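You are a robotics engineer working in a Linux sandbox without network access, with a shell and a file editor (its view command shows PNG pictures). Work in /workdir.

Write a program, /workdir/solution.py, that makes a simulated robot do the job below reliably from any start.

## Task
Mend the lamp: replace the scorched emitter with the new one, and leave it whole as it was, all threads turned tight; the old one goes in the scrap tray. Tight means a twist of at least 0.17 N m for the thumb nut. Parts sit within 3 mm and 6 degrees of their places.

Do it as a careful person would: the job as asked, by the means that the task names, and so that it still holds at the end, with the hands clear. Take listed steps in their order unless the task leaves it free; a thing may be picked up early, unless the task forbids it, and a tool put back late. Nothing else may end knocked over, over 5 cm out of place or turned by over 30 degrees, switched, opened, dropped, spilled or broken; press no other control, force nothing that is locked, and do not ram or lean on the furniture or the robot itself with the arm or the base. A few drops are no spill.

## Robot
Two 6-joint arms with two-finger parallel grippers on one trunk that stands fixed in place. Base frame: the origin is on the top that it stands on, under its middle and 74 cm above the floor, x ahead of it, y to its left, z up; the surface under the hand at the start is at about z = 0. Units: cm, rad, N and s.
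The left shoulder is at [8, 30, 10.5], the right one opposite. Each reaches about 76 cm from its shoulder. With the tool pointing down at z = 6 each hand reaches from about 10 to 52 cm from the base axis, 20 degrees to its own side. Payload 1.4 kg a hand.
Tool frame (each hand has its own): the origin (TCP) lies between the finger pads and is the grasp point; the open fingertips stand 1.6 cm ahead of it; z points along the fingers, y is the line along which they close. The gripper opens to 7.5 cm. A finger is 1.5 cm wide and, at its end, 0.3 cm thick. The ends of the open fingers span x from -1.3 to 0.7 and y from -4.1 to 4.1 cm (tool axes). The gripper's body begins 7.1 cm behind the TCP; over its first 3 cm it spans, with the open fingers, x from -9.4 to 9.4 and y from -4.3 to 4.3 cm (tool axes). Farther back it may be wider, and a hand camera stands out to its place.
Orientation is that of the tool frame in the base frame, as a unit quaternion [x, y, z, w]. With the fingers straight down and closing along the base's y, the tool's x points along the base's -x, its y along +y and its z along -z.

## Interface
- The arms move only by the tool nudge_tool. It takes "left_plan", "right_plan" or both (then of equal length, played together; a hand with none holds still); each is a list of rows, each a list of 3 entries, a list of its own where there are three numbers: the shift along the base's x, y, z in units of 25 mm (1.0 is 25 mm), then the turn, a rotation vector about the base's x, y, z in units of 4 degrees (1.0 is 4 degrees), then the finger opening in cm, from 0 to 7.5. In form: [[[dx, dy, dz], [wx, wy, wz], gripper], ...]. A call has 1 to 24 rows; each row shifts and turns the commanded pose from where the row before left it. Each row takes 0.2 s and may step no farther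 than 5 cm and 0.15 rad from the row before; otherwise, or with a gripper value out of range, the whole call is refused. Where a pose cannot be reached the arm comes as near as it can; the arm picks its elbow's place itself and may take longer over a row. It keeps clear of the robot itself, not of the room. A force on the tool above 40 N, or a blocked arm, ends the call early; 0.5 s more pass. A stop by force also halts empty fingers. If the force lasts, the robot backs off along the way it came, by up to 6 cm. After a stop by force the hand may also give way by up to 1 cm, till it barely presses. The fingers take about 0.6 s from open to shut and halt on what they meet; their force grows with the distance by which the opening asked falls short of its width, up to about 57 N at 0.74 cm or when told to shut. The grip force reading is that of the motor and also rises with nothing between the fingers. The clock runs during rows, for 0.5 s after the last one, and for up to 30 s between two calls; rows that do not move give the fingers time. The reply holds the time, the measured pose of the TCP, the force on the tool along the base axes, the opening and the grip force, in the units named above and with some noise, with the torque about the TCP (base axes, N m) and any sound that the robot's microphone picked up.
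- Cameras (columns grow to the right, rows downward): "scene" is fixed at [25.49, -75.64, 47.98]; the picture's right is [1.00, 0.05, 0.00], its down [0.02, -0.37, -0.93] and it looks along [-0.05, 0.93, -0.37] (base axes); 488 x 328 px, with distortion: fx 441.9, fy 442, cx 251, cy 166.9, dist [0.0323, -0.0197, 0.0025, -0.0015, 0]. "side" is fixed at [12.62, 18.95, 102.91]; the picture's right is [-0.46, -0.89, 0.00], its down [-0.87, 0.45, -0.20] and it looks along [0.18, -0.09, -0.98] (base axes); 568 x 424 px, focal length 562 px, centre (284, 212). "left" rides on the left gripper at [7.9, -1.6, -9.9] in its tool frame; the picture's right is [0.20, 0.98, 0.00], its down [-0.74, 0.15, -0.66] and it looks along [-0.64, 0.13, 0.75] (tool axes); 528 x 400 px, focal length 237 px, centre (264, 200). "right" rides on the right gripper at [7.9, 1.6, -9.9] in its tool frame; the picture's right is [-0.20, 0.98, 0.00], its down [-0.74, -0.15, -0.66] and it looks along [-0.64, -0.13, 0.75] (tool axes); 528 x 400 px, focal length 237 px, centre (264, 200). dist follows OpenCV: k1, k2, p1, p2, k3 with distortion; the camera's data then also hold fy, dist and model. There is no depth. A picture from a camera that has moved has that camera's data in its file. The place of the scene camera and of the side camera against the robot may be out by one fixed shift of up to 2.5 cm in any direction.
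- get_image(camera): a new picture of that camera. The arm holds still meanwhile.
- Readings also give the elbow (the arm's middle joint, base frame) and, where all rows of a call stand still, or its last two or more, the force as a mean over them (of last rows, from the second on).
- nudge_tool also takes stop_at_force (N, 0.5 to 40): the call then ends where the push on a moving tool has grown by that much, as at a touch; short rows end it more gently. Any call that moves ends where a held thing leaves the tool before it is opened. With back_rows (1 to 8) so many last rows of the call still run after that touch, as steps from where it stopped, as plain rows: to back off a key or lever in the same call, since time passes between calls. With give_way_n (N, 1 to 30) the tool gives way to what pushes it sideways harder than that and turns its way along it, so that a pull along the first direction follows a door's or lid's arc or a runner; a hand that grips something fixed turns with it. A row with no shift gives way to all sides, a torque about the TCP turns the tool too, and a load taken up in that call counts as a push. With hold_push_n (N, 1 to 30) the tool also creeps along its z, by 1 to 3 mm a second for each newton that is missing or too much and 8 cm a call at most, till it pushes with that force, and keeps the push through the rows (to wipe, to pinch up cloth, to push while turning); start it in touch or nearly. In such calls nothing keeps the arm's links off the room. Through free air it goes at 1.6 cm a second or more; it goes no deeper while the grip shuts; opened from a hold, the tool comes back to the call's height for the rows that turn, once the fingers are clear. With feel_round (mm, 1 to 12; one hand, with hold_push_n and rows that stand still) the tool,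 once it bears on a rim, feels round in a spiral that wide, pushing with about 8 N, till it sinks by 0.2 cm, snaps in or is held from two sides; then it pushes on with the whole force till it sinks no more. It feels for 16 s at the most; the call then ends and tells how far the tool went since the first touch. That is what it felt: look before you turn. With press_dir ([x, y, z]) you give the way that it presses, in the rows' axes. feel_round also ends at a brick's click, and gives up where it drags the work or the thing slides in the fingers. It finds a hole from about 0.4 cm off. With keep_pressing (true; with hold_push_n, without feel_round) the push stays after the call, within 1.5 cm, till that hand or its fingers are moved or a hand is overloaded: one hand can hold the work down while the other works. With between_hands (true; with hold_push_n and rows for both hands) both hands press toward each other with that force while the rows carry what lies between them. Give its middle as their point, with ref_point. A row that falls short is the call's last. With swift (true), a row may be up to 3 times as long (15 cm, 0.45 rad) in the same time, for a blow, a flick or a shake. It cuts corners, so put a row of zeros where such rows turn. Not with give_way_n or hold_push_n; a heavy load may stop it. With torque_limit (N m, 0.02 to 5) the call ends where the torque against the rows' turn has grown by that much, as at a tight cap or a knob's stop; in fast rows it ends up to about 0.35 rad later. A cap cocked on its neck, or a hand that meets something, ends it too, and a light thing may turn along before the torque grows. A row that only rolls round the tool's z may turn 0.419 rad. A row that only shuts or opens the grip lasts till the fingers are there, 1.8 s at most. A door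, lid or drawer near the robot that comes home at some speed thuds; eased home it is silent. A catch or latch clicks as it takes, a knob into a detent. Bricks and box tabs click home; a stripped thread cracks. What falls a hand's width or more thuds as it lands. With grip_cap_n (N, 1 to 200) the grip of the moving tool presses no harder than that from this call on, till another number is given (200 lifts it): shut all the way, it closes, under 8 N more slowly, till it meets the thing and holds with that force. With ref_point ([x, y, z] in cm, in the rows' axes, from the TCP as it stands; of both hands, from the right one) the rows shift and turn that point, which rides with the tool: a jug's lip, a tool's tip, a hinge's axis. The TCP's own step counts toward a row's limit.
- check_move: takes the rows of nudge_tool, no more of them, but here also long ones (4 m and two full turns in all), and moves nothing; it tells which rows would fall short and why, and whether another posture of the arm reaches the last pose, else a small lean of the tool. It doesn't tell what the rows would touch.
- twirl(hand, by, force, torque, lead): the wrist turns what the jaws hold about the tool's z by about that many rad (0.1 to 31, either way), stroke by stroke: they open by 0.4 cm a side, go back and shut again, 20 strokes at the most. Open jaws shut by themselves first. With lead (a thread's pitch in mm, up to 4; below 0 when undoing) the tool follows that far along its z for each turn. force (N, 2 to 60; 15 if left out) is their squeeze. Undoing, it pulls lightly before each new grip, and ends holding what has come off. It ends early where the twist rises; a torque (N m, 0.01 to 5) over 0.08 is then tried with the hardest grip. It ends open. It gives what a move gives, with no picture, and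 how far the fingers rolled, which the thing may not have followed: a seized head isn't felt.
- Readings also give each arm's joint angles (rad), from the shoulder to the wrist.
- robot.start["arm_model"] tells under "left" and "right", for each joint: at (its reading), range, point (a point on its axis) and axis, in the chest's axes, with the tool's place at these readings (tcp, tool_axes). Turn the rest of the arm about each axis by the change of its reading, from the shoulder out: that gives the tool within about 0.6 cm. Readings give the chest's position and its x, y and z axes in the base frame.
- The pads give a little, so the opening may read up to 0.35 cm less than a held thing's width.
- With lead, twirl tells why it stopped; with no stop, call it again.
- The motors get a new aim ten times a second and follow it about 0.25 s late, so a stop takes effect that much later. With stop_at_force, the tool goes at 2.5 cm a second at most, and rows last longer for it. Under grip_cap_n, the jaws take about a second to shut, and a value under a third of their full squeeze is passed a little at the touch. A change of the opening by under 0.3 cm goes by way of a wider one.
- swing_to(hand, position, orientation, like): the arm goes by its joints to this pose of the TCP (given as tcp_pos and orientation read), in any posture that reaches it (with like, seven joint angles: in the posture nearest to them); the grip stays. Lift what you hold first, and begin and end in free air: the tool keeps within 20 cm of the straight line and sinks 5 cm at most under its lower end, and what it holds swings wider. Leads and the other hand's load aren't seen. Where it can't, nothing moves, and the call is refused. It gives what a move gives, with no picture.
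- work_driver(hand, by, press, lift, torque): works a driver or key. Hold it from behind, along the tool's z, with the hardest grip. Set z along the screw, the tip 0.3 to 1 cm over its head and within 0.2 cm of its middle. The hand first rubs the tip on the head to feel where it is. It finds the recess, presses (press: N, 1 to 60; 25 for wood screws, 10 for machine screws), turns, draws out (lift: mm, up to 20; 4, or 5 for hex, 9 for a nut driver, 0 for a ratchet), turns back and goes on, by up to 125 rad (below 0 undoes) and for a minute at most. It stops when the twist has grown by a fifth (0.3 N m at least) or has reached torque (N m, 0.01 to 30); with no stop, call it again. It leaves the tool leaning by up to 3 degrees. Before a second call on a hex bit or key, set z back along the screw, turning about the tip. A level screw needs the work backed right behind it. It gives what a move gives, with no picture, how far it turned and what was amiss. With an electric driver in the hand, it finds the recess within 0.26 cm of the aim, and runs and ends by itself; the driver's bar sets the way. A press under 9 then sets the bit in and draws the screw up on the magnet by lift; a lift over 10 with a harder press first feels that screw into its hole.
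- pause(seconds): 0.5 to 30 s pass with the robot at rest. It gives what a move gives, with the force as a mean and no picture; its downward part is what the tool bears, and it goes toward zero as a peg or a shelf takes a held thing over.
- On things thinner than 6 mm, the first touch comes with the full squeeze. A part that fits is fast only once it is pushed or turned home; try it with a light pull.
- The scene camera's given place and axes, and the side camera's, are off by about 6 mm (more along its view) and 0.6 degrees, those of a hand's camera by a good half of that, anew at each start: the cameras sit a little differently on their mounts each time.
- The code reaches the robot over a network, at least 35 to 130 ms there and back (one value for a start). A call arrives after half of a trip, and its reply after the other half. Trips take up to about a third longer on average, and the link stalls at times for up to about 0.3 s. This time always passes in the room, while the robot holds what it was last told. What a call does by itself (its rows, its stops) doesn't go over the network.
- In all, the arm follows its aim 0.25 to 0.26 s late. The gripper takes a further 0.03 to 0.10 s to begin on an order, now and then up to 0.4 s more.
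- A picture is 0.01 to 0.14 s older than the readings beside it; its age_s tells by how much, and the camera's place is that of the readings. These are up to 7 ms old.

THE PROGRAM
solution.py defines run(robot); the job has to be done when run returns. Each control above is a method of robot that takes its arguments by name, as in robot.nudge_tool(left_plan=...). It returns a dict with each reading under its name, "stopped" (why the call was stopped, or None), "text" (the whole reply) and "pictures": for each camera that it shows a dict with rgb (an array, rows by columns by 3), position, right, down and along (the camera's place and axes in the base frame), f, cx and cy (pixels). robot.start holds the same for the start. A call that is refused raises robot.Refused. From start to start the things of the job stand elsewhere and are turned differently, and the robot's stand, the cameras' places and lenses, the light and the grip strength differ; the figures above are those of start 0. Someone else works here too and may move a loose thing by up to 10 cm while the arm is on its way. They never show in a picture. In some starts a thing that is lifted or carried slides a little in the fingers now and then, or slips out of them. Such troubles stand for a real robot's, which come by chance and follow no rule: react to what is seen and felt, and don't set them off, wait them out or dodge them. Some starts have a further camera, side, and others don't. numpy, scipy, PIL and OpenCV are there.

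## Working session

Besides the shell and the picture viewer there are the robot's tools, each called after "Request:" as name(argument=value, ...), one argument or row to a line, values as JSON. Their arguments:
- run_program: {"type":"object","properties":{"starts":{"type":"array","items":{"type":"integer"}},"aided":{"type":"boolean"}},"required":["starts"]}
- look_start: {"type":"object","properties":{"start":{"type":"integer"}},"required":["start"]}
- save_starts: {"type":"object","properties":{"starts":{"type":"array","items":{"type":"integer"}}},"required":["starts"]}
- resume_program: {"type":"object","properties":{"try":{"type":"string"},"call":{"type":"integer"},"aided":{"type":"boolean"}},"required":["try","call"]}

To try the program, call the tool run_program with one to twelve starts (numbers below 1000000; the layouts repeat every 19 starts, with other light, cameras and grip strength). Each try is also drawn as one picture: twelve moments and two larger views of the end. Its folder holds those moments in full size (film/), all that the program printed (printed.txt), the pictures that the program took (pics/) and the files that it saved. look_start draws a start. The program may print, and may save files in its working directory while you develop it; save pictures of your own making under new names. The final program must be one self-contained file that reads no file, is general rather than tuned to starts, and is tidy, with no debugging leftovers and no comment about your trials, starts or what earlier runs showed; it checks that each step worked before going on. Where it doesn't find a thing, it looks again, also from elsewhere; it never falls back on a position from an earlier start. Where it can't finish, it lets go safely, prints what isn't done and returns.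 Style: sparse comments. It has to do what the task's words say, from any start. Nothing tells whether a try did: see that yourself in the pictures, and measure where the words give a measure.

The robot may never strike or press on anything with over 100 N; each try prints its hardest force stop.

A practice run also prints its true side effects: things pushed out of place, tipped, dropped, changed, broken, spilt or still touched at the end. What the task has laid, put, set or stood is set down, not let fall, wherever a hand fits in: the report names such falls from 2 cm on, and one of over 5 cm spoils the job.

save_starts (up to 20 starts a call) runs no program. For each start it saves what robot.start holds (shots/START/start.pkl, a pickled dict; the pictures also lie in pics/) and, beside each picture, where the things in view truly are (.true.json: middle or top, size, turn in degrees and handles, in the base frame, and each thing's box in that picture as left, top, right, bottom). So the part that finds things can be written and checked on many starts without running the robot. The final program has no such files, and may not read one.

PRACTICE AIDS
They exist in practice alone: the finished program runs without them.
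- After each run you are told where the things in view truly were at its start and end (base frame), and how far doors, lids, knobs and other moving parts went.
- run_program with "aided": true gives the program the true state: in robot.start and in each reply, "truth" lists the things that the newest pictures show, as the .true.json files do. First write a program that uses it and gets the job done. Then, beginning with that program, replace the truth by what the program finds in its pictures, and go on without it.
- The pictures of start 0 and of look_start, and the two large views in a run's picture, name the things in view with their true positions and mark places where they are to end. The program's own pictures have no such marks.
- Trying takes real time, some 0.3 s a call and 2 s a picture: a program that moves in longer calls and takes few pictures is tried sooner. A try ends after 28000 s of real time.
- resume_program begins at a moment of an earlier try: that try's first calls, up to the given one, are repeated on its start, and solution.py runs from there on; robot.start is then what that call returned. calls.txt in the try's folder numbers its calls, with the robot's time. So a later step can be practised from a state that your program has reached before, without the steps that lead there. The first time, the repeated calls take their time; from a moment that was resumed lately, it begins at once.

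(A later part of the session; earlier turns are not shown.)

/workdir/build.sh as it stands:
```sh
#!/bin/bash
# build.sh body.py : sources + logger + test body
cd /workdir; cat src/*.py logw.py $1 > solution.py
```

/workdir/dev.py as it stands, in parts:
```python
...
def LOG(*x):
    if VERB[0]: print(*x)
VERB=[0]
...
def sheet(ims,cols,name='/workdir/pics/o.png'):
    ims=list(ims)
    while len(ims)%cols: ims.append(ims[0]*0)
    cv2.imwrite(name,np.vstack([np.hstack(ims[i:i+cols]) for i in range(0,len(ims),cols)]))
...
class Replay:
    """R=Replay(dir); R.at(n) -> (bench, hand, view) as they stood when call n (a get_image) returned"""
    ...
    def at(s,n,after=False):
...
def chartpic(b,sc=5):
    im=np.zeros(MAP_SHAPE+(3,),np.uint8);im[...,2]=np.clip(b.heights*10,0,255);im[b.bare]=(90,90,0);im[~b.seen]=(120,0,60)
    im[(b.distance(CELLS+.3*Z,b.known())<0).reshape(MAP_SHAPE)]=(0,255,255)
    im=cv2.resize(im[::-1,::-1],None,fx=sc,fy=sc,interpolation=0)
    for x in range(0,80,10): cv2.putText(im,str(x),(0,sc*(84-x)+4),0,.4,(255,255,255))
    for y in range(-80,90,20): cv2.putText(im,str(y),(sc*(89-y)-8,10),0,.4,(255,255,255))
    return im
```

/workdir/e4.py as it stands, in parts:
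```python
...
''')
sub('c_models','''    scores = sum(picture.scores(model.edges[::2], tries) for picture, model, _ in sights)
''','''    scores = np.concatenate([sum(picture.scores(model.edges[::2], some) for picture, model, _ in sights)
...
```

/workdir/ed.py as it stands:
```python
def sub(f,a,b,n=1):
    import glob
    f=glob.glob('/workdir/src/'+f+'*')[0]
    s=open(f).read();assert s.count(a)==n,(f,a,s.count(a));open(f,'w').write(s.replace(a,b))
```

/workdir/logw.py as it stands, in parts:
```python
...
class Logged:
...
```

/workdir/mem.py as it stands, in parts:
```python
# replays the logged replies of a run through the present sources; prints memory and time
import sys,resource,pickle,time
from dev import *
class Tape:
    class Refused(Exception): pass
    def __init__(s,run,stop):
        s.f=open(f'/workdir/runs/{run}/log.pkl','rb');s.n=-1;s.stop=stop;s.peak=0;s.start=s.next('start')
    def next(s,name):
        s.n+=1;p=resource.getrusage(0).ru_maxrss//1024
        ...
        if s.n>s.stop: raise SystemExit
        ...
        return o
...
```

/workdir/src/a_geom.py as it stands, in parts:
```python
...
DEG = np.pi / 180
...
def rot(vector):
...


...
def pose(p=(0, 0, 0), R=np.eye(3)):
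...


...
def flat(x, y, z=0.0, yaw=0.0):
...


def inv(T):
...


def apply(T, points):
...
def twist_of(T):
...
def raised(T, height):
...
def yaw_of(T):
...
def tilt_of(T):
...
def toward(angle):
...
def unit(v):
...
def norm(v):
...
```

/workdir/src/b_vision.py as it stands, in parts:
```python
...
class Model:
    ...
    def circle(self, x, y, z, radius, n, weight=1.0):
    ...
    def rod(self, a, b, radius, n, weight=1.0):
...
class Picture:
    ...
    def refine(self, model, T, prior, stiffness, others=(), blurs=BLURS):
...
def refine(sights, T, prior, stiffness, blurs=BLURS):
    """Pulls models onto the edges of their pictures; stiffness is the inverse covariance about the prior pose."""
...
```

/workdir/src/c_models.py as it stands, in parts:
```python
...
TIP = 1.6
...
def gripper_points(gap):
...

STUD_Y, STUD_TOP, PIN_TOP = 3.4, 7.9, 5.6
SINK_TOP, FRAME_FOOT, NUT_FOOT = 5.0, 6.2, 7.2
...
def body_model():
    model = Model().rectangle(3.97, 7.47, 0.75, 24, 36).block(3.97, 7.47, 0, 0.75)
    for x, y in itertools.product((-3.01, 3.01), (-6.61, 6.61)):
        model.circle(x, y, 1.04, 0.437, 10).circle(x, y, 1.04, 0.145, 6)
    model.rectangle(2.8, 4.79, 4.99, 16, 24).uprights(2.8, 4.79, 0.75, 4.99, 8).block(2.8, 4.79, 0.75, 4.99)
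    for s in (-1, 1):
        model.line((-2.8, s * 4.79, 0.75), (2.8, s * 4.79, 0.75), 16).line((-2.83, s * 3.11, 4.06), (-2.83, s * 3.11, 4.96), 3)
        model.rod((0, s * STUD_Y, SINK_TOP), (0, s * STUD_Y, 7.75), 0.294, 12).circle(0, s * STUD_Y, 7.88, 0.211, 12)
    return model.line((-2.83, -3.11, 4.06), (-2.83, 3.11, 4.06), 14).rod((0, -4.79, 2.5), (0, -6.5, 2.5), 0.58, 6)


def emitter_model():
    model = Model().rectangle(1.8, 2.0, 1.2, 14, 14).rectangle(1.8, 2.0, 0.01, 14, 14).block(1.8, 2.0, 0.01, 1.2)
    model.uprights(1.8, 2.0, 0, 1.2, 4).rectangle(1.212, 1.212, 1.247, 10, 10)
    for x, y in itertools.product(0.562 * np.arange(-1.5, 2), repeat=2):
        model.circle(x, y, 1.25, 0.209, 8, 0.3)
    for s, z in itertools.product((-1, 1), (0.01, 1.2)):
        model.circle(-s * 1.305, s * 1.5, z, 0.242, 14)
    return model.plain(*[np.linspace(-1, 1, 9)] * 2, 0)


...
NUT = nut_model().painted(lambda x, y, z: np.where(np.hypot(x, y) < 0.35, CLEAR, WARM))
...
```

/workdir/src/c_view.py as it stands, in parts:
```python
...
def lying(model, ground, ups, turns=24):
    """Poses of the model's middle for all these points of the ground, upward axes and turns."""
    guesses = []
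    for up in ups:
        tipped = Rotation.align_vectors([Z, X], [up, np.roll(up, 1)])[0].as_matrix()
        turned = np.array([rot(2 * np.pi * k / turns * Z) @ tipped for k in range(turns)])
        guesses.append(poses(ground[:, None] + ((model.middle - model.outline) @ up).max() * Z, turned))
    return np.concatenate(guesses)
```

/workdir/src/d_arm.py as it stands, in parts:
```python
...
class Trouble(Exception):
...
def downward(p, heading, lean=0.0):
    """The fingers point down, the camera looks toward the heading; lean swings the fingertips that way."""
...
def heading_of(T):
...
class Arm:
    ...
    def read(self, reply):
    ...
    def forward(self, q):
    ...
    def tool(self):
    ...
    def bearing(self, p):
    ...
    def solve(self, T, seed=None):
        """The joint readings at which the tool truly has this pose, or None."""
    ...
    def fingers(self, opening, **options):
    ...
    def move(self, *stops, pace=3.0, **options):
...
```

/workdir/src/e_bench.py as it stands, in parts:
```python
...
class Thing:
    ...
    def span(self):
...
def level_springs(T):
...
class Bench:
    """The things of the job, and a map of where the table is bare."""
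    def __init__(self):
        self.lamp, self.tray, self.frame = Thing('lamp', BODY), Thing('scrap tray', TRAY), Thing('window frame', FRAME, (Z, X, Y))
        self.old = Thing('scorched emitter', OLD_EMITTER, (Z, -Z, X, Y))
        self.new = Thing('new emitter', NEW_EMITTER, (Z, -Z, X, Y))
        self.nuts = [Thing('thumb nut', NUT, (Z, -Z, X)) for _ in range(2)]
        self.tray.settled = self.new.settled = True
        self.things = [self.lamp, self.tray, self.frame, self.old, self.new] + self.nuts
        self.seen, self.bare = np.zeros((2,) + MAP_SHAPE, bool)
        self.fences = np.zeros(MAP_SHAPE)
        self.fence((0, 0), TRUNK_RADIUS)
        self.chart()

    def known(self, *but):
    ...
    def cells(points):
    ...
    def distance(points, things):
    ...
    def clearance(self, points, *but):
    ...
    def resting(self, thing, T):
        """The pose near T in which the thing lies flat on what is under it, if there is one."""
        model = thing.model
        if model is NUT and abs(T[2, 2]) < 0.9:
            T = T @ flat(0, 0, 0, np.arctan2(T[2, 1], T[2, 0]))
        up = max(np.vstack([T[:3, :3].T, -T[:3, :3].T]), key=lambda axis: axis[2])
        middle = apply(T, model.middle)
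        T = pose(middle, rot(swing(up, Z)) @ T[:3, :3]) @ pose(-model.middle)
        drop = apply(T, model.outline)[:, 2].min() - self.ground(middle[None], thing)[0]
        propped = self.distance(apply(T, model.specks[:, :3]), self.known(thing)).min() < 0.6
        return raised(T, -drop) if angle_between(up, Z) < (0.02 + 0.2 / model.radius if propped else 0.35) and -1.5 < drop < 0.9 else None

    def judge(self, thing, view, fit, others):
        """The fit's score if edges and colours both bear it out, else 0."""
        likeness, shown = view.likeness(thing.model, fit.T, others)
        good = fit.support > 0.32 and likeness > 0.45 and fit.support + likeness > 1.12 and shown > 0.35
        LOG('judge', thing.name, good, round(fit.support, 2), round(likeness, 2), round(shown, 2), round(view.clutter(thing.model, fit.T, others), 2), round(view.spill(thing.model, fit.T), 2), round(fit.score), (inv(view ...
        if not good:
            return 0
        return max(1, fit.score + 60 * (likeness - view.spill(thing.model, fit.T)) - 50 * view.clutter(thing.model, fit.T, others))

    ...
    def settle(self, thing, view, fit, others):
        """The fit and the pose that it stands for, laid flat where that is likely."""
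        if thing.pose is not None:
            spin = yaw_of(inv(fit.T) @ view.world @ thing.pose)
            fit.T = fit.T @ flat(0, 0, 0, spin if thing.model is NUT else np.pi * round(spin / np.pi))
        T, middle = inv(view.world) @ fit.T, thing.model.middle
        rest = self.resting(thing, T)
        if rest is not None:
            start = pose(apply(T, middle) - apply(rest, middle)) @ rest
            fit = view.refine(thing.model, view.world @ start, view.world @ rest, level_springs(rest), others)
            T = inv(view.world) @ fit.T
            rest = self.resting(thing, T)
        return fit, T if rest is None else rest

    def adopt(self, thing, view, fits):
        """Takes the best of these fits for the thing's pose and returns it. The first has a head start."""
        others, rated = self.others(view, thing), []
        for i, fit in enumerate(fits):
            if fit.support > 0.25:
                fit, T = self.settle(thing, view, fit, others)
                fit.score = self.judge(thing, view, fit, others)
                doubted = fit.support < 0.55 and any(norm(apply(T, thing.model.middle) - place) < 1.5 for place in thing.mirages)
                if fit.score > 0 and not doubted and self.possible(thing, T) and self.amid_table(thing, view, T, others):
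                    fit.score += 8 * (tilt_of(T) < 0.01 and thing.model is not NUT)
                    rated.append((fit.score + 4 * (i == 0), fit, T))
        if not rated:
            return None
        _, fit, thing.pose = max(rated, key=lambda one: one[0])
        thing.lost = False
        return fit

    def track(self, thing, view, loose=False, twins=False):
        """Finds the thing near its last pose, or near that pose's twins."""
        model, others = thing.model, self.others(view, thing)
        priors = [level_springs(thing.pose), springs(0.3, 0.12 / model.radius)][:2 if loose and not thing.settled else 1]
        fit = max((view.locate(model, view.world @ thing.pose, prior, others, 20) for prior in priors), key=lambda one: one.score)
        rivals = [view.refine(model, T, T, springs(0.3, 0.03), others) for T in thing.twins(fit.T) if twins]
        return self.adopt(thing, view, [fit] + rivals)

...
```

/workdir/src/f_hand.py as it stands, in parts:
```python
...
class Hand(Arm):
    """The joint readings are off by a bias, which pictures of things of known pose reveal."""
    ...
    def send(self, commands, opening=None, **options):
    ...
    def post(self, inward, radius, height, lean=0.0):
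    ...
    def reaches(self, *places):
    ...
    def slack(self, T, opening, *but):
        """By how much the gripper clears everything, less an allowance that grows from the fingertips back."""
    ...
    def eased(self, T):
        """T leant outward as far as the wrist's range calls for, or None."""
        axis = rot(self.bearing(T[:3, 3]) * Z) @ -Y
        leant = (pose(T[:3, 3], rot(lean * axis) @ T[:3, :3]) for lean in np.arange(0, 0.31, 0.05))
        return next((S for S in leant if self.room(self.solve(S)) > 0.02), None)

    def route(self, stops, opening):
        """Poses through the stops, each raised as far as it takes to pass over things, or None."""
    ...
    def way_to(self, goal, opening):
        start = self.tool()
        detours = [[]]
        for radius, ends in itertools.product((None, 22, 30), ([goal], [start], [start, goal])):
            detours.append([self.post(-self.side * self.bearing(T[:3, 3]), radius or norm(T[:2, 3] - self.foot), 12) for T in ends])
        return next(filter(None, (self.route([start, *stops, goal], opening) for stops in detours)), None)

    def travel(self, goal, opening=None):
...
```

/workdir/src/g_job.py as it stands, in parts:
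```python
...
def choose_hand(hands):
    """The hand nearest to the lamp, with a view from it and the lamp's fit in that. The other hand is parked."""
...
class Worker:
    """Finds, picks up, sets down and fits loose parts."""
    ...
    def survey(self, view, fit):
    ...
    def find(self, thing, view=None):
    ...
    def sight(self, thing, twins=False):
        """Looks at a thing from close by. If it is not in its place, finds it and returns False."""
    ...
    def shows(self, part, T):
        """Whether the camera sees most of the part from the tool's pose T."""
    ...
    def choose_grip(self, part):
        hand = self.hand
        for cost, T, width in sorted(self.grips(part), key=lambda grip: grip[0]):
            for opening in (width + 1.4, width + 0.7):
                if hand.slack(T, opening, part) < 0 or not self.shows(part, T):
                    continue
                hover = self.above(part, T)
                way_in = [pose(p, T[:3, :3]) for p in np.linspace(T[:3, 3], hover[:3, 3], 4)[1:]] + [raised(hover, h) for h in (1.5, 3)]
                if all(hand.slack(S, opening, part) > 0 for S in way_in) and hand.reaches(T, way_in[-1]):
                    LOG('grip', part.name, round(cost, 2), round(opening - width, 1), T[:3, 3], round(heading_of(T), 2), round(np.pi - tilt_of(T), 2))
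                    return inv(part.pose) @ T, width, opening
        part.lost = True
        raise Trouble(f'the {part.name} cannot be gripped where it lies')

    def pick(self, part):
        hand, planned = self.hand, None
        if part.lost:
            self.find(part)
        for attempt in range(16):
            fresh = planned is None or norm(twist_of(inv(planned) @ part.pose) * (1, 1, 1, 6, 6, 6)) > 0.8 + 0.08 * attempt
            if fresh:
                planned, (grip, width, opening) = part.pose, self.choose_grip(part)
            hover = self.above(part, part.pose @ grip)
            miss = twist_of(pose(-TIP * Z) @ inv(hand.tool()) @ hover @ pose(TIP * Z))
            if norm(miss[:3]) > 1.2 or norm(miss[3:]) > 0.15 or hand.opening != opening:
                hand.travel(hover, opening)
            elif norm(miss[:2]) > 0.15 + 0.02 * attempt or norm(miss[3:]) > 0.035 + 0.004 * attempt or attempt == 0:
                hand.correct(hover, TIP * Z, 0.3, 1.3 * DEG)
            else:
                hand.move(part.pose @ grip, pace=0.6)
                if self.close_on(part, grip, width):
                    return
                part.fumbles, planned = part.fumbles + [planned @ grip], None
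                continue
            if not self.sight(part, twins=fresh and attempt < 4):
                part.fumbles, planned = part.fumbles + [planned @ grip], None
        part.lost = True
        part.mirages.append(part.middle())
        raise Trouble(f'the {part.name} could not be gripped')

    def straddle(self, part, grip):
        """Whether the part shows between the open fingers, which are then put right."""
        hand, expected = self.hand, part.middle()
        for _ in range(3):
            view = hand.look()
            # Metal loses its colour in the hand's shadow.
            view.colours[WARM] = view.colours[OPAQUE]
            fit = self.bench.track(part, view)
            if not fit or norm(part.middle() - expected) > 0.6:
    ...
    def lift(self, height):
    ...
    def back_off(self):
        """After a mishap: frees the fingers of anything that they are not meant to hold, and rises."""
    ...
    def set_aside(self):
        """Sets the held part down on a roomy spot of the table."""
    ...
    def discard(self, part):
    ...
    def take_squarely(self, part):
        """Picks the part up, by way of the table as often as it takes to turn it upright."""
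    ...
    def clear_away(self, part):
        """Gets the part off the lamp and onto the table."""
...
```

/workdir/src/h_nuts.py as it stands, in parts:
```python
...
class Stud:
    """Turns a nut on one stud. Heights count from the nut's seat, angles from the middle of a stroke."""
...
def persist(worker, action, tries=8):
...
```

```bash
cd /workdir && cp -r src src_032 && cat src/a_geom.py | sed -n 1,132p && cat ed.py
```

```text
"""Replaces the scorched emitter of the UV lamp. Lengths in cm, angles in rad, poses as 4x4 matrices."""
import collections
import contextlib
import functools
import itertools

import cv2
import numpy as np
from scipy.optimize import least_squares
from scipy.spatial import ConvexHull
from scipy.spatial.distance import cdist
from scipy.spatial.transform import Rotation

DEG = np.pi / 180
X, Y, Z = np.eye(3)
RANDOM = np.random.default_rng(0)


# ---------------------------------------------------------------- geometry

def rot(vector):
    return cv2.Rodrigues(np.asarray(vector, float))[0]


def rotvec(R):
    return Rotation.from_matrix(R).as_rotvec()


def pose(p=(0, 0, 0), R=np.eye(3)):
    T = np.eye(4)
    T[:3, :3], T[:3, 3] = R, p
    return T


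def poses(points, rotations):
    shape = np.broadcast_shapes(points.shape[:-1], rotations.shape[:-2])
    T = np.zeros(shape + (4, 4), np.float32)
    T[..., :3, :3], T[..., :3, 3], T[..., 3, 3] = rotations, points, 1
    return T.reshape(-1, 4, 4)


def flat(x, y, z=0.0, yaw=0.0):
    return pose((x, y, z), rot(yaw * Z))


def inv(T):
    return pose(-T[:3, :3].T @ T[:3, 3], T[:3, :3].T)


def apply(T, points):
    return np.asarray(points, float) @ T[:3, :3].T + T[:3, 3]


def step(twist):
    return pose(twist[:3], rot(twist[3:]))


def twist_of(T):
    return np.r_[T[:3, 3], rotvec(T[:3, :3])]


def raised(T, height):
    return pose(height * Z) @ T


def yaw_of(T):
    return np.arctan2(T[1, 0], T[0, 0])


def tilt_of(T):
    return np.arccos(np.clip(T[2, 2], -1, 1))


def angle_between(a, b):
    return np.arccos(np.clip(unit(a) @ unit(b), -1, 1))


def swing(a, b):
    """The least turn, as a rotation vector, that takes direction a to direction b."""
    return unit(np.cross(a, b) + 1e-8 * Y) * angle_between(a, b)


def toward(angle):
    return np.array([np.cos(angle), np.sin(angle)])


def wrap(angle):
    return (angle + np.pi) % (2 * np.pi) - np.pi


def unit(v):
    return v / np.maximum(np.linalg.norm(v, axis=-1, keepdims=True), 1e-9)


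def norm(v):
    return np.linalg.norm(v, axis=-1)


def corners(low, high):
    return np.array(list(itertools.product(*zip(low, high))), float)


def grid(xs, ys):
    return np.stack(np.meshgrid(xs, ys, 0.0, indexing='ij'), axis=-1).reshape(-1, 3)


class Solid:
    """A convex body."""

    def __init__(self, points):
        self.points = np.asarray(points, float)
        hull = ConvexHull(self.points)
        planes = np.unique(hull.equations.round(6), axis=0)
        self.normals, self.offsets, self.faces = planes[:, :3], planes[:, 3], self.points[hull.simplices]

    def skin(self, spacing):
        """Points spread over the surface."""
        a, b, c = self.faces.transpose(1, 0, 2)
        area = np.cumsum(norm(np.cross(b - a, c - a)) / 2)
        which = np.searchsorted(area, np.arange(0, area[-1], spacing ** 2))
        return (self.faces[which] * RANDOM.dirichlet((1, 1, 1), len(which))[..., None]).sum(axis=1)

    def distance(self, points):
        return (points @ self.normals.T + self.offsets).max(axis=-1)

    def hides(self, eye, points, margin):
        a = points @ self.normals.T + self.offsets - margin
        b = eye @ self.normals.T + self.offsets - margin
        t = a / np.where(abs(a - b) < 1e-9, 1e-9, a - b)
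        enter = np.where(a > 0, np.where(b > 0, 9, t), 0).max(axis=1)
        leave = np.where((b > 0) & (a <= 0), t, 1).min(axis=1)
        return enter < leave
def sub(f,a,b,n=1):
    import glob
    f=glob.glob('/workdir/src/'+f+'*')[0]
    s=open(f).read();assert s.count(a)==n,(f,a,s.count(a));open(f,'w').write(s.replace(a,b))
```

```bash
cd /workdir && cat > e1.py <<'E'
from ed import sub
sub('e_bench','''        if thing.pose is not None:
            spin = yaw_of(inv(fit.T) @ view.world @ thing.pose)
            fit.T = fit.T @ flat(0, 0, 0, spin if thing.model is NUT else np.pi * round(spin / np.pi))
        T, middle = inv(view.world) @ fit.T, thing.model.middle
        rest = self.resting(thing, T)
        if rest is not None:
            start = pose(apply(T, middle) - apply(rest, middle)) @ rest
            fit = view.refine(thing.model, view.world @ start, view.world @ rest, level_springs(rest), others)
            T = inv(view.world) @ fit.T
            rest = self.resting(thing, T)
        return fit, T if rest is None else rest
''','''        for first in (True, False):
            if thing.pose is not None:
                spin = yaw_of(inv(fit.T) @ view.world @ thing.pose)
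                fit.T = fit.T @ flat(0, 0, 0, spin if thing.model is NUT else np.pi * round(spin / np.pi))
            T, middle = inv(view.world) @ fit.T, thing.model.middle
            if thing.model is NUT and abs(T[2, 2]) < 0.94:
                T = T @ flat(0, 0, 0, np.arctan2(T[2, 1], T[2, 0]))
                fit.T = view.world @ T
            rest = self.resting(thing, T)
            if rest is None:
                return fit, T
            if first:
                start = pose(apply(T, middle) - apply(rest, middle)) @ rest
                fit = view.refine(thing.model, view.world @ start, view.world @ rest, level_springs(rest), others)
        return fit, rest
''')
sub('e_bench','''        model = thing.model
        if model is NUT and abs(T[2, 2]) < 0.9:
            T = T @ flat(0, 0, 0, np.arctan2(T[2, 1], T[2, 0]))
        up = max(np.vstack([T[:3, :3].T, -T[:3, :3].T]), key=lambda axis: axis[2])
        middle = apply(T, model.middle)
''','''        model, middle = thing.model, apply(T, thing.model.middle)
        up = max(np.vstack([np.eye(3), -np.eye(3), thing.ups]) @ T[:3, :3].T, key=lambda axis: axis[2])
''')
sub('e_bench',"NUT, (Z, -Z, X))","NUT, (Z, -Z, X, rot(39 * DEG * Y) @ Z))")
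sub('c_view',"[up, np.roll(up, 1)]","[up, np.cross(up, np.roll(up, 1))]")
sub('e_bench','''    def judge(self, thing, view, fit, others):''','''    def judge(self, thing, view, fit, others, bar=1.12):''')
sub('e_bench',"fit.support + likeness > 1.12","fit.support + likeness > bar")
sub('e_bench',"def adopt(self, thing, view, fits):","def adopt(self, thing, view, fits, bar=1.12):")
sub('e_bench',"fit.score = self.judge(thing, view, fit, others)","fit.score = self.judge(thing, view, fit, others, bar)")
sub('e_bench',"return self.adopt(thing, view, [fit] + rivals)","return self.adopt(thing, view, [fit] + rivals, 1.0)")
sub('c_models','''.circle(0, s * STUD_Y, 7.88, 0.211, 12)
''','''.circle(0, s * STUD_Y, 7.88, 0.211, 12)
        model.rod((*s * PIN, SINK_TOP), (*s * PIN, PIN_TOP), 0.19, 0)
''')
sub('c_models',"model.circle(-s * 1.305, s * 1.5, z, 0.242, 14)","model.circle(*s * PIN, z, 0.242, 14)")
sub('c_models',"STUD_Y, STUD_TOP, PIN_TOP = 3.4, 7.9, 5.6","STUD_Y, STUD_TOP, PIN, PIN_TOP = 3.4, 7.9, np.array([-1.305, 1.5]), 5.6")
sub('f_hand','''        """T leant outward as far as the wrist's range calls for, or None."""
        axis = rot(self.bearing(T[:3, 3]) * Z) @ -Y
        leant = (pose(T[:3, 3], rot(lean * axis) @ T[:3, :3]) for lean in np.arange(0, 0.31, 0.05))
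        return next((S for S in leant if self.room(self.solve(S)) > 0.02), None)
''','''        """T turned as far as the wrist's range calls for, or None."""
        S = T
        for _ in range(8):
            q = self.solve(S)
            if q is None or norm(twist_of(inv(T) @ S)) > 0.32:
                break
            if self.room(q) > 0.02:
                return S
            S = pose(T[:3, 3], self.forward(np.clip(q, *(self.limits + (0.05, -0.05)).T) + self.bias)[:3, :3])
        return None
''')
sub('f_hand','''        return next(filter(None, (self.route(''','''        detours += [[self.post(inward, 28, 12)] for inward in (0.5, 0)]
        return next(filter(None, (self.route(''')
sub('g_job','''                if hand.slack(T, opening, part) < 0 or not self.shows(part, T):''','''                if hand.slack(T, opening, part) < 0 or hand.slack(T, width, part) < -0.1 or not self.shows(part, T):''')
sub('g_job','''                    return inv(part.pose) @ T, width, opening
        part.lost = True
        raise Trouble(f'the {part.name} cannot be gripped where it lies')
''','''                    return inv(part.pose) @ T, width, opening
        return None

    def pushes(self, part):
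        """(cost, tool pose, stroke) for the ways in which the shut fingers can slide the part along."""
        hand, bench, middle = self.hand, self.bench, part.middle()
        skin, (foot, top) = apply(part.pose, part.model.specks[:, :3]), part.span()
        free = cv2.distanceTransform((bench.heights == 0).astype(np.uint8), cv2.DIST_L2, 5)
        for angle in yaw_of(bench.lamp.pose) + np.arange(16) * np.pi / 8:
            way = np.r_[toward(angle), 0]
            rooms = [np.minimum(free[bench.cells(skin + n * way)], bench.distance(skin + n * way, bench.known(part))) for n in range(9)]
            costs = [0.05 * n - room.clip(0, 6).mean() + (abs(norm((middle + n * way)[:2] - hand.foot) - 28) / 10) ** 2
                     for n, room in enumerate(itertools.takewhile(lambda room: room.min() > min(rooms[0].min() - 0.4, 0.3), rooms))]
            if len(costs) < 4:
                continue
            tip = np.r_[(middle - (((middle - skin) @ way).max() + 1.5) * way)[:2], min(foot + 0.35, top - 0.5)]
            for turn, lean, rise in itertools.product((np.pi, np.pi / 2, -np.pi / 2), (0, 0.25, 0.5), (0, 0.4, 0.8)):
                R = rot(lean * rot(hand.bearing(middle) * Z) @ -Y) @ downward(tip, angle + turn)[:3, :3]
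                if tip[2] + rise < top - 0.3:
                    yield min(costs[3:]) + lean + rise, pose(tip + rise * Z, R) @ pose(-TIP * Z), (3.9 + np.argmin(costs[3:])) * way

    def shove(self, part):
        """Slides a part on the table to a roomier place, if the fingers get behind it."""
        hand = self.hand
        for _, T, stroke in sorted(self.pushes(part) if part.span()[0] < 2 else [], key=lambda push: push[0]):
            hover = raised(T, part.span()[1] + 1 - apply(T, TIP * Z)[2])
            stops = [T] + [pose(share * stroke) @ T for share in (0.25, 0.5, 0.75, 1)] + [pose(0.9 * stroke) @ hover]
            if all(hand.slack(S, 0.5, part) > 0 for S in stops + [hover]) and hand.reaches(*stops) and hand.way_to(hover, 0.5):
                LOG('shove', part.name, part.middle(), T[:3, 3], round(heading_of(T), 2), round(np.pi - tilt_of(T), 2), stroke)
                before = part.middle()
                hand.travel(hover, 0.5)
                if not self.shows(part, hover) or self.sight(part):
                    hand.move(*(pose((part.middle() - before) * (1, 1, 0)) @ S for S in [hover] + stops), pace=0.8)
                    part.pose, part.settled, part.fumbles = pose(stroke) @ part.pose, False, []
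                    self.find(part)
                return True
        return False
''')
sub('g_job','''                planned, (grip, width, opening) = part.pose, self.choose_grip(part)
''','''                planned, choice = None, self.choose_grip(part)
                if (not choice or len(part.fumbles) > 2) and self.shove(part):
                    continue
                if not choice:
                    break
                planned, (grip, width, opening) = part.pose, choice
''')
sub('g_job','''                hand.travel(hover, opening)
            elif''','''                # Till the hand has got there, the grip counts as one that failed.
                part.fumbles.append(planned @ grip)
                hand.travel(hover, opening)
                part.fumbles.pop()
            elif''')
E
python e1.py && cat > y51.py <<'E'
from dev import *
import sys,time
np.set_printoptions(precision=2,suppress=True,legacy='1.25',linewidth=150);VERB[0]=1
for run,n,i in (('032_start212',170,5),('032_start216',157,5),('032_start218',377,2),('032_start212',607,2),('032_start215',499,2),('032_start222',543,2),('032_start223',353,2),('032_start223',140,5),('031_start223',330,2)):
    b,h,v=Replay(run).at(n,True);w=Worker(h);t=b.things[i];t.lost=False;t0=time.time()
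    def tr(G,o=0): print('route',h.way_to(G,o) is not None);raise Trouble('')
    h.travel=tr
    try: w.set_aside() if h.held else w.pick(t)
    except Trouble as e: print(e,run,time.time()-t0)
    if n==140: cv2.imwrite('pics/o.png',chartpic(b))
E
python y51.py
```

```text
aside thumb nut [ 28. -28.   0.]
route True
 032_start212 0.7633092403411865
grip thumb nut 0.85 1.4 [10.81  9.61  2.01] 2.8 0.84
route True
 032_start216 6.288035869598389
grip window frame 3.14 1.4 [19.86 -3.81  3.21] 2.26 0.72
route True
 032_start218 1.2328920364379883
shove window frame [22.24 -3.39  0.49] [22.2   2.8   1.95] 1.58 0.0 [ 0.03 -3.9   0.  ]
route True
 032_start212 1.7500183582305908
shove window frame [47.64 14.71  0.49] [49.76  8.94  1.9 ] -1.16 0.25 [-3.46  8.2   0.  ]
route True
 032_start215 3.042577028274536
shove window frame [42.12 18.38  0.49] [42.13 24.65  1.95] 1.57 0.0 [-0.02 -8.9   0.  ]
route True
 032_start222 1.5411553382873535
shove window frame [40.65 17.23  0.49] [40.64 11.05  1.95] -1.57 0.0 [0.01 8.9  0.  ]
route True
 032_start223 1.4700877666473389
shove thumb nut [44.01 20.73  0.71] [43.63 18.1   1.9 ] -1.56 0.25 [0.  3.9 0. ]
route True
 032_start223 3.8915398120880127
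grip window frame 1.49 1.4 [35.01 32.74  3.12] -1.71 0.01
route True
 031_start223 6.289793252944946
```

```bash
cd /workdir && cat > e1.py <<'E'
from ed import sub
import re
s=open('src/g_job.py').read()
a=s.index('    def pushes(self');b=s.index('    def shove(self')
s=s[:a]+'''    def slides(self, part):
        """(cost, shift) for the best slide of the part in each direction that is open."""
        hand, bench, skin = self.hand, self.bench, apply(part.pose, part.model.specks[:, :3])
        free = cv2.distanceTransform((bench.heights == 0).astype(np.uint8), cv2.DIST_L2, 5)
        grips = sorted(self.grips(part), key=lambda grip: grip[0])[:90:3]

        def room(shift):
            return np.minimum(free[bench.cells(skin + shift)], bench.distance(skin + shift, bench.known(part)))

        def cost(shift):
            stuck = all(hand.slack(pose(shift) @ T, width + 2.4, part) < 0 for _, T, width in grips)
            remote = max(abs(norm((part.middle() + shift)[:2] - hand.foot) - 29) - 9, 0)
            return 2 * stuck + 0.2 * remote + 0.03 * norm(shift) - room(shift).clip(0, 6).mean() / 2
        for angle in yaw_of(bench.lamp.pose) + np.arange(16) * np.pi / 8:
            shifts = np.outer(np.arange(1, 10), rot(angle * Z) @ X)
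            shifts = list(itertools.takewhile(lambda shift: room(shift).min() > min(room(0).min() - 0.4, 0.3), shifts))[2:]
            if shifts:
                yield min(((cost(shift), shift) for shift in shifts), key=lambda slide: slide[0])

    def pushes(self, part):
        """(cost, tool pose, stroke) for the ways in which the shut fingers can slide the part along."""
        middle, (foot, top) = part.middle(), part.span()
        for cost, shift in self.slides(part):
            way = unit(shift)
            tip = middle - (((middle - apply(part.pose, part.model.outline)) @ way).max() + 1.5) * way
            for turn, lean, rise in itertools.product((np.pi, np.pi / 2, -np.pi / 2), (0, 0.25, 0.5), (0.35, 0.7, 1.1)):
                R = rot(lean * rot(self.hand.bearing(middle) * Z) @ -Y) @ downward(tip, np.arctan2(way[1], way[0]) + turn)[:3, :3]
                if foot + rise < top - 0.4:
                    yield cost + lean + rise, pose((*tip[:2], foot + rise), R) @ pose(-TIP * Z), shift + 0.9 * way

'''+s[b:]
open('src/g_job.py','w').write(s)
E
python e1.py && python y51.py | grep -v route | tail -12
```

```text
shove window frame [22.24 -3.39  0.49] [22.2   2.83  1.95] 1.58 0.0 [ 0.03 -3.9   0.  ]
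 032_start212 2.2729854583740234
shove window frame [47.64 14.71  0.49] [47.23 21.1   1.9 ] 1.59 0.25 [ 0.04 -6.9   0.  ]
 032_start215 4.807313442230225
shove window frame [42.12 18.38  0.49] [42.13 24.66  1.95] 1.57 0.0 [-0.02 -9.9   0.  ]
 032_start222 3.970430374145508
shove window frame [40.65 17.23  0.49] [40.64 11.04  1.95] -1.57 0.0 [0.01 9.9  0.  ]
 032_start223 3.6071650981903076
shove thumb nut [44.01 20.73  0.71] [43.63 18.1   1.9 ] -1.56 0.25 [0.  3.9 0. ]
 032_start223 4.566917419433594
grip window frame 1.49 1.4 [35.01 32.74  3.12] -1.71 0.01
 031_start223 2.6146514415740967
```

```bash
cd /workdir && cat > y52.py <<'E'
from dev import *
import sys,time
np.set_printoptions(precision=2,suppress=True,legacy='1.25',linewidth=150);VERB[0]=1
ims=[]
for run,n,i in (('032_start212',607,2),('032_start223',140,5)):
    b,h,v=Replay(run).at(n,True);w=Worker(h);t=b.things[i];t.lost=False;t0=time.time()
    for c,s in w.slides(t): print(round(c,2),s)
    for c,T,st in sorted(w.pushes(t),key=lambda p:p[0])[:14]: print(round(c,2),st,round(heading_of(T),2),round(np.pi-tilt_of(T),2),[round(h.slack(pose(k*st)@T,.5,t),2) for k in (0,.5,1)],h.reaches(T),h.reaches(pose(st)@T))
    ims.append(chartpic(b))
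sheet(ims,1)
E
python y52.py
```

```text
-1.75 [-0.06  8.    0.  ]
-2.51 [-3.5   8.29  0.  ]
-2.75 [-5.7   5.62  0.  ]
-2.66 [-8.34  3.39  0.  ]
-2.51 [-9.   -0.06  0.  ]
-1.8 [-2.76 -1.17  0.  ]
0.95 [ 0.02 -3.    0.  ]
-2.4 [-6.34  6.25  0.  ] -0.78 0.0 [-2.3, -1.18, 0.22] True True
-2.4 [-6.34  6.25  0.  ] -2.35 0.0 [-2.15, 0.06, 0.23] False False
-2.4 [-6.34  6.25  0.  ] 0.79 0.0 [-2.44, -0.96, 0.23] True True
-2.31 [-9.17  3.73  0.  ] -0.39 0.0 [-2.49, -1.09, -0.1] True True
-2.31 [-9.17  3.73  0.  ] -1.96 0.0 [-2.42, 0.23, 0.23] False False
-2.31 [-9.17  3.73  0.  ] 1.19 0.0 [-2.42, -0.36, 0.23] True True
-2.16 [-3.85  9.12  0.  ] -1.17 0.0 [-0.94, -0.41, 0.07] True False
-2.16 [-3.85  9.12  0.  ] -2.74 0.0 [-0.47, 0.23, 0.23] False False
-2.16 [-3.85  9.12  0.  ] 0.4 0.0 [-1.89, -0.69, 0.09] True True
-2.16 [-9.9  -0.07  0.  ] 0.01 0.0 [-2.44, -0.48, 0.23] True True
-2.16 [-9.9  -0.07  0.  ] -1.56 0.0 [-1.54, 0.23, 0.23] False False
-2.16 [-9.9  -0.07  0.  ] 1.58 0.0 [-1.7, 0.23, 0.23] True True
-2.15 [-6.34  6.25  0.  ] -0.79 0.25 [-1.99, -1.13, -0.17] True True
-2.15 [-6.34  6.25  0.  ] -2.34 0.25 [-1.82, 0.09, 0.09] False False
1.2 [0. 3. 0.]
0.45 [-1.91  4.62  0.  ]
0.39 [-2.12  2.12  0.  ]
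0.5 [-2.77  1.15  0.  ]
0.6 [-3.  0.  0.]
0.5 [-2.77 -1.15  0.  ]
0.39 [-2.12 -2.12  0.  ]
0.72 [-1.15 -2.77  0.  ]
1.49 [-0. -3.  0.]
0.74 [-2.76  2.76  0.  ] -0.79 0.0 [-18.85, -15.45, -12.85] True True
0.74 [-2.76  2.76  0.  ] -2.36 0.0 [-10.85, -8.85, -4.85] False False
0.74 [-2.76  2.76  0.  ] 0.78 0.0 [-16.85, -14.35, -10.85] True True
0.74 [-2.76 -2.76  0.  ] 0.78 0.0 [-16.85, -14.35, -10.85] True True
0.74 [-2.76 -2.76  0.  ] -0.79 0.0 [-16.85, -14.85, -12.85] True True
0.74 [-2.76 -2.76  0.  ] 2.36 0.0 [-10.85, -8.85, -5.26] False False
0.8 [-2.25  5.45  0.  ] -1.18 0.0 [-12.35, -10.35, -6.35] True True
0.8 [-2.25  5.45  0.  ] -2.75 0.0 [-10.85, -8.85, -6.85] False False
0.8 [-2.25  5.45  0.  ] 0.39 0.0 [-16.85, -14.85, -12.85] True True
0.85 [-3.6   1.49  0.  ] -0.39 0.0 [-20.85, -16.85, -12.85] True True
0.85 [-3.6   1.49  0.  ] -1.96 0.0 [-7.15, -4.85, -0.85] True True
0.85 [-3.6   1.49  0.  ] 1.18 0.0 [-13.15, -10.35, -6.35] True True
0.85 [-3.6  -1.49  0.  ] 0.39 0.0 [-20.85, -16.85, -12.85] True True
0.85 [-3.6  -1.49  0.  ] -1.18 0.0 [-14.35, -12.35, -8.35] True True
```

View /workdir/pics/o.png

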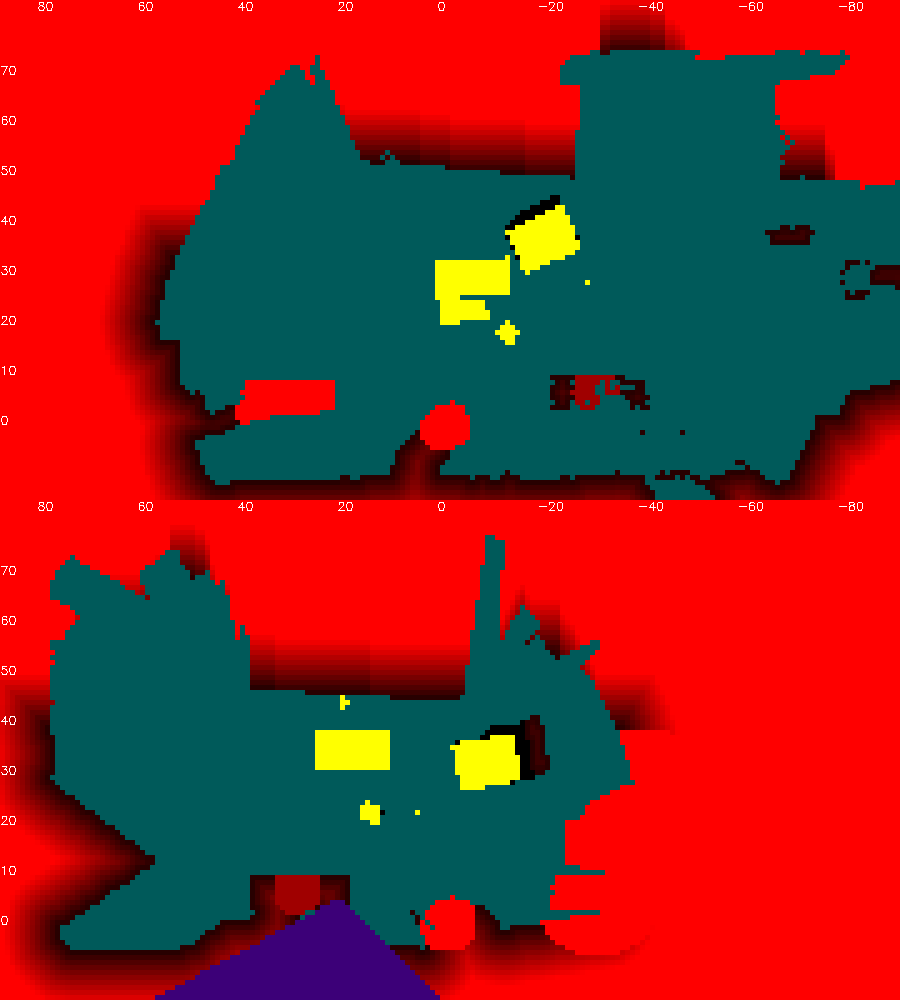

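```bash
cd /workdir && cat > e1.py <<'E'
from ed import sub
sub('g_job',"""            for turn, lean, rise in itertools.product((np.pi, np.pi / 2, -np.pi / 2), (0, 0.25, 0.5), (0.35, 0.7, 1.1)):
                R = rot(lean * rot(self.hand.bearing(middle) * Z) @ -Y) @ downward(tip, np.arctan2(way[1], way[0]) + turn)[:3, :3]
""","""            for eighths, lean, rise in itertools.product((2, 6, 4, 3, 5), (0, 0.25, 0.5), (0.35, 0.7, 1.1)):
                upright = downward(tip, np.arctan2(way[1], way[0]) + eighths * np.pi / 4)[:3, :3]
                R = rot(lean * rot(self.hand.bearing(middle) * Z) @ -Y) @ upright
""")
E
python e1.py && python y51.py | grep -v route | tail -12 | grep shove
cat > body_drill.py <<'E'

# practice only: lets parts fall on their way, to exercise the recovery
def _drop(w,part,seat,r):
    s=w.hand;G=raised(seat,STUD_TOP+1.0-seat[2,3])
    here=s.tool();goal=downward(G[:3,3]+1.8*Z,heading_of(here))
    path=s.way_to(goal,0) or [goal]
    wt=np.array([1/(3+norm(T[:2,3]-s.bench.lamp.pose[:2,3])) for T in path])
    try:
        for _ in range(20):
            T=path[r.choice(len(path),p=wt/wt.sum())]
            T=pose(T[:3,3]+np.r_[r.uniform(-1.5,1.5,2),r.uniform(0,.5)],T[:3,:3]@rot(r.uniform(-1,1,3)*(.1,.3,.3)))
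            p=s.way_to(T,6)
            if p: s.move(*p);break
    except Trouble as e:
        LOG('SAYS',e)
        if not s.held: w.back_off();LOG('DROP',part.name);return
    o=s.opening;at=part.middle()
    s.held,part.lost=None,True;s.fingers(s.gap+0.8);s.send([s.q]*3);s.fingers(o)
    LOG('DROP',part.name,at)
def _drill(w,part,seat,n,r):
    for _ in range(n):
        t0=Logged.t
        try:
            if not w.hand.held: persist(w,lambda:w.take_squarely(part) if part is not w.bench.old else (w.pick(part),w.lift(1.5)),3)
            _drop(w,part,seat,r);t0=Logged.t
            if part is w.bench.old: persist(w,lambda:w.discard(part),2)
            else: persist(w,lambda:w.take_squarely(part),2)
            LOG('RESULT ok',part.name,round(Logged.t-t0))
        except Trouble as e:
            LOG('RESULT FAIL',part.name,round(Logged.t-t0),e);w.back_off();break
    if w.hand.held: persist(w,lambda:w.hand.held and w.set_aside())
def _run(robot):
    r=np.random.default_rng(int(robot.start['pictures']['scene']['rgb'].astype(np.int64).sum())+SEED)
    bench=Bench();hand,view,fit=choose_hand([Hand(robot,name,bench) for name in ('right','left')])
    w=Worker(hand);w.survey(view,fit);studs=[Stud(w,nut) for nut in bench.nuts]
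    LOG('STEP','a b c d');persist(w,studs[0].undo);persist(w,studs[1].undo)
    persist(w,lambda:w.clear_away(bench.frame))
    _drill(w,bench.old,bench.lamp.pose,1,r)
    _drill(w,bench.new,bench.lamp.pose,4,r)
    _drill(w,bench.frame,bench.lamp.pose,5,r)
    for i in (0,1):
        if not any(nut.lost for nut in bench.nuts): _drill(w,bench.nuts[i],studs[i].seat,1,r)
LIMIT=1500;SEED=1
E
./build.sh body_drill.py && python mem.py 032_start218 60 | tail -3
```

```text
shove window frame [22.24 -3.39  0.49] [22.2   2.83  1.95] 1.58 0.0 [ 0.03 -3.9   0.  ]
shove window frame [47.64 14.71  0.49] [47.23 21.1   1.9 ] 1.59 0.25 [ 0.04 -6.9   0.  ]
shove window frame [42.12 18.38  0.49] [42.13 24.66  1.95] 1.57 0.0 [-0.02 -9.9   0.  ]
shove window frame [40.65 17.23  0.49] [40.64 11.04  1.95] -1.57 0.0 [0.01 9.9  0.  ]
shove thumb nut [44.01 20.73  0.71] [43.63 18.1   1.9 ] -1.56 0.25 [0.  3.9 0. ]
call 25 peak MB 231 cpu 24.8
diverged at 25 24.839431977
cpu 24.839447097
```

```bash
cd /workdir && cat > y52.py <<'E'
from dev import *
import sys,time
np.set_printoptions(precision=2,suppress=True,legacy='1.25',linewidth=150);VERB[0]=1
for run,n,i in (('032_start212',607,2),):
    b,h,v=Replay(run).at(n,True);w=Worker(h);t=b.things[i];t.lost=False;t0=time.time()
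    for c,T,st in sorted(w.pushes(t),key=lambda p:p[0]):
      if st[1]>0 and abs(st[0])<.5 and T[2,3]<2:
        P=gripper_points(.5);k=b.clearance(apply(T,P),t)-np.minimum(0.12 + 0.1 * (TIP - P[:, 2]), 0.6)
        print(round(c,2),st,round(heading_of(T),2),round(np.pi-tilt_of(T),2),[round(h.slack(pose(k*st)@T,.5,t),2) for k in (0,.5,1)],P[k.argmin()],h.reaches(T),h.solve(pose(st)@T))
E
python y52.py; cat mem.py
```

```text
-1.4 [-0.06  8.9   0.  ] -3.13 0.0 [0.23, 0.23, 0.23] [-0.45 -0.26  1.6 ] False [ 1.19  0.24  1.98  0.92  1.56 -2.01]
-1.4 [-0.06  8.9   0.  ] 0.01 0.0 [-0.87, -0.79, -0.44] [-6.73  0.81 -5.2 ] True [0.96 0.39 1.77 0.98 1.56 0.9 ]
-1.4 [-0.06  8.9   0.  ] -1.56 0.0 [0.23, 0.23, 0.23] [-0.45 -0.26  1.6 ] False [0.99 0.18 2.06 0.91 1.56 2.51]
-1.4 [-0.06  8.9   0.  ] -2.35 0.0 [0.23, 0.23, 0.23] [-0.45 -0.26  1.6 ] False [ 1.11  0.16  2.08  0.9   1.56 -2.88]
-1.4 [-0.06  8.9   0.  ] -0.78 0.0 [-0.11, -0.79, -0.79] [-3.3   1.78 -3.09] True [0.93 0.28 1.93 0.93 1.56 1.67]
-1.15 [-0.06  8.9   0.  ] -3.12 0.25 [0.06, 0.06, 0.06] [-0.45  0.53  1.6 ] False [ 1.21  0.05  2.27  0.58  1.61 -1.99]
-1.15 [-0.06  8.9   0.  ] 0.02 0.25 [-0.45, -0.76, -0.53] [-7.89  2.3  -4.64] True [0.95 0.17 2.08 0.65 1.54 0.9 ]
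-1.15 [-0.06  8.9   0.  ] -1.58 0.25 [0.07, 0.07, 0.07] [-0.45 -0.53  1.6 ] False [ 0.99 -0.02  2.35  0.56  1.55  2.5 ]
-1.15 [-0.06  8.9   0.  ] -2.34 0.25 [0.09, 0.09, 0.09] [-0.45  0.53  1.6 ] False [ 1.12 -0.03  2.37  0.56  1.58 -2.86]
-1.15 [-0.06  8.9   0.  ] -0.79 0.25 [0.08, -0.29, -0.76] [-0.45 -0.53  1.6 ] True [0.92 0.07 2.23 0.6  1.53 1.66]
-0.9 [-0.06  8.9   0.  ] -3.07 0.5 [-0.22, -0.1, -88.96] [-2.26  0.72 -0.46] False [ 1.25 -0.1   2.54  0.21  1.67 -1.98]
-0.9 [-0.06  8.9   0.  ] 0.07 0.5 [-0.14, -0.34, -0.2] [ 0.62 -0.53  1.6 ] True [ 0.94 -0.02  2.36  0.3   1.52  0.89]
-0.9 [-0.06  8.9   0.  ] -1.62 0.5 [-0.09, -0.09, -0.22] [-0.45 -0.53  1.6 ] False [ 0.98 -0.15  2.63  0.17  1.54  2.5 ]
-0.9 [-0.06  8.9   0.  ] -2.32 0.5 [-4.43, -0.04, -0.33] [-12.9   2.2 -19. ] False [ 1.14 -0.16  2.64  0.16  1.61 -2.86]
-0.9 [-0.06  8.9   0.  ] -0.81 0.5 [-0.06, -0.06, -0.82] [-0.45 -0.53  1.6 ] True [ 0.9  -0.09  2.51  0.23  1.5   1.65]
# replays the logged replies of a run through the present sources; prints memory and time
import sys,resource,pickle,time
from dev import *
class Tape:
    class Refused(Exception): pass
    def __init__(s,run,stop):
        s.f=open(f'/workdir/runs/{run}/log.pkl','rb');s.n=-1;s.stop=stop;s.peak=0;s.start=s.next('start')
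    def next(s,name):
        s.n+=1;p=resource.getrusage(0).ru_maxrss//1024
        if p>s.peak+8: s.peak=p;print('call',s.n,'peak MB',p,'cpu',round(time.process_time(),1))
        if s.n>s.stop: raise SystemExit
        n,k,o=pickle.load(s.f)
        if n!=name: print('diverged at',s.n,time.process_time());raise SystemExit
        for p in o['pictures'].values(): p['rgb']=cv2.imdecode(np.frombuffer(p['rgb'],np.uint8),1)
        return o
    def __getattr__(s,n): return lambda **k:s.next(n)
if __name__=='__main__':
    try: run(Tape(sys.argv[1],int(sys.argv[2])))
    finally: print('cpu',time.process_time())
```

```bash
cd /workdir && cat > e1.py <<'E'
from ed import sub
s=open('src/g_job.py').read()
a=s.index('    def pushes(self');b=s.index('    def shove(self')
s=s[:a]+'''    def pushes(self, part):
        """(cost, tool pose, stroke) for the ways in which the shut fingers can slide the part along."""
        middle, bearing, (foot, top) = part.middle(), self.hand.bearing(part.middle()), part.span()
        for cost, shift in self.slides(part):
            way = unit(shift)
            tip = middle - (((middle - apply(part.pose, part.model.outline)) @ way).max() + 1.5) * way
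            for turn, lean, rise in itertools.product(np.linspace(-2, 2, 13), (0, 0.25, 0.5), (0.35, 0.55, 0.8, 1.1)):
                T = downward((*tip[:2], foot + rise), bearing, lean) @ flat(0, 0, -TIP, turn)
                # The fingers' slanted back would ride up on the part.
                if foot + rise < top - 0.4 and T[:3, 0] @ way > -0.4:
                    yield cost + lean + rise + 0.3 * abs((way @ T[:3, :2]).prod()), T, shift + 0.9 * way

'''+s[b:]
open('src/g_job.py','w').write(s)
E
python e1.py && python y51.py | grep -v route | tail -12 | head -10;./build.sh body_drill.py
```

```text
shove window frame [22.24 -3.39  0.49] [ 21.89 -10.26   1.95] 0.42 0.5 [-0.06  8.9   0.  ]
 032_start212 1.7740817070007324
shove window frame [47.64 14.71  0.49] [47.23 21.1   1.9 ] 1.66 0.25 [ 0.04 -6.9   0.  ]
 032_start215 3.3528270721435547
shove window frame [42.12 18.38  0.49] [42.13 24.66  1.95] 1.69 0.0 [-0.02 -9.9   0.  ]
 032_start222 2.8288016319274902
shove window frame [40.65 17.23  0.49] [40.64 11.04  1.95] -1.69 0.0 [0.01 9.9  0.  ]
 032_start223 2.7311618328094482
shove thumb nut [44.01 20.73  0.71] [43.63 18.1   1.9 ] -1.57 0.25 [0.  3.9 0. ]
 032_start223 4.847375869750977
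```

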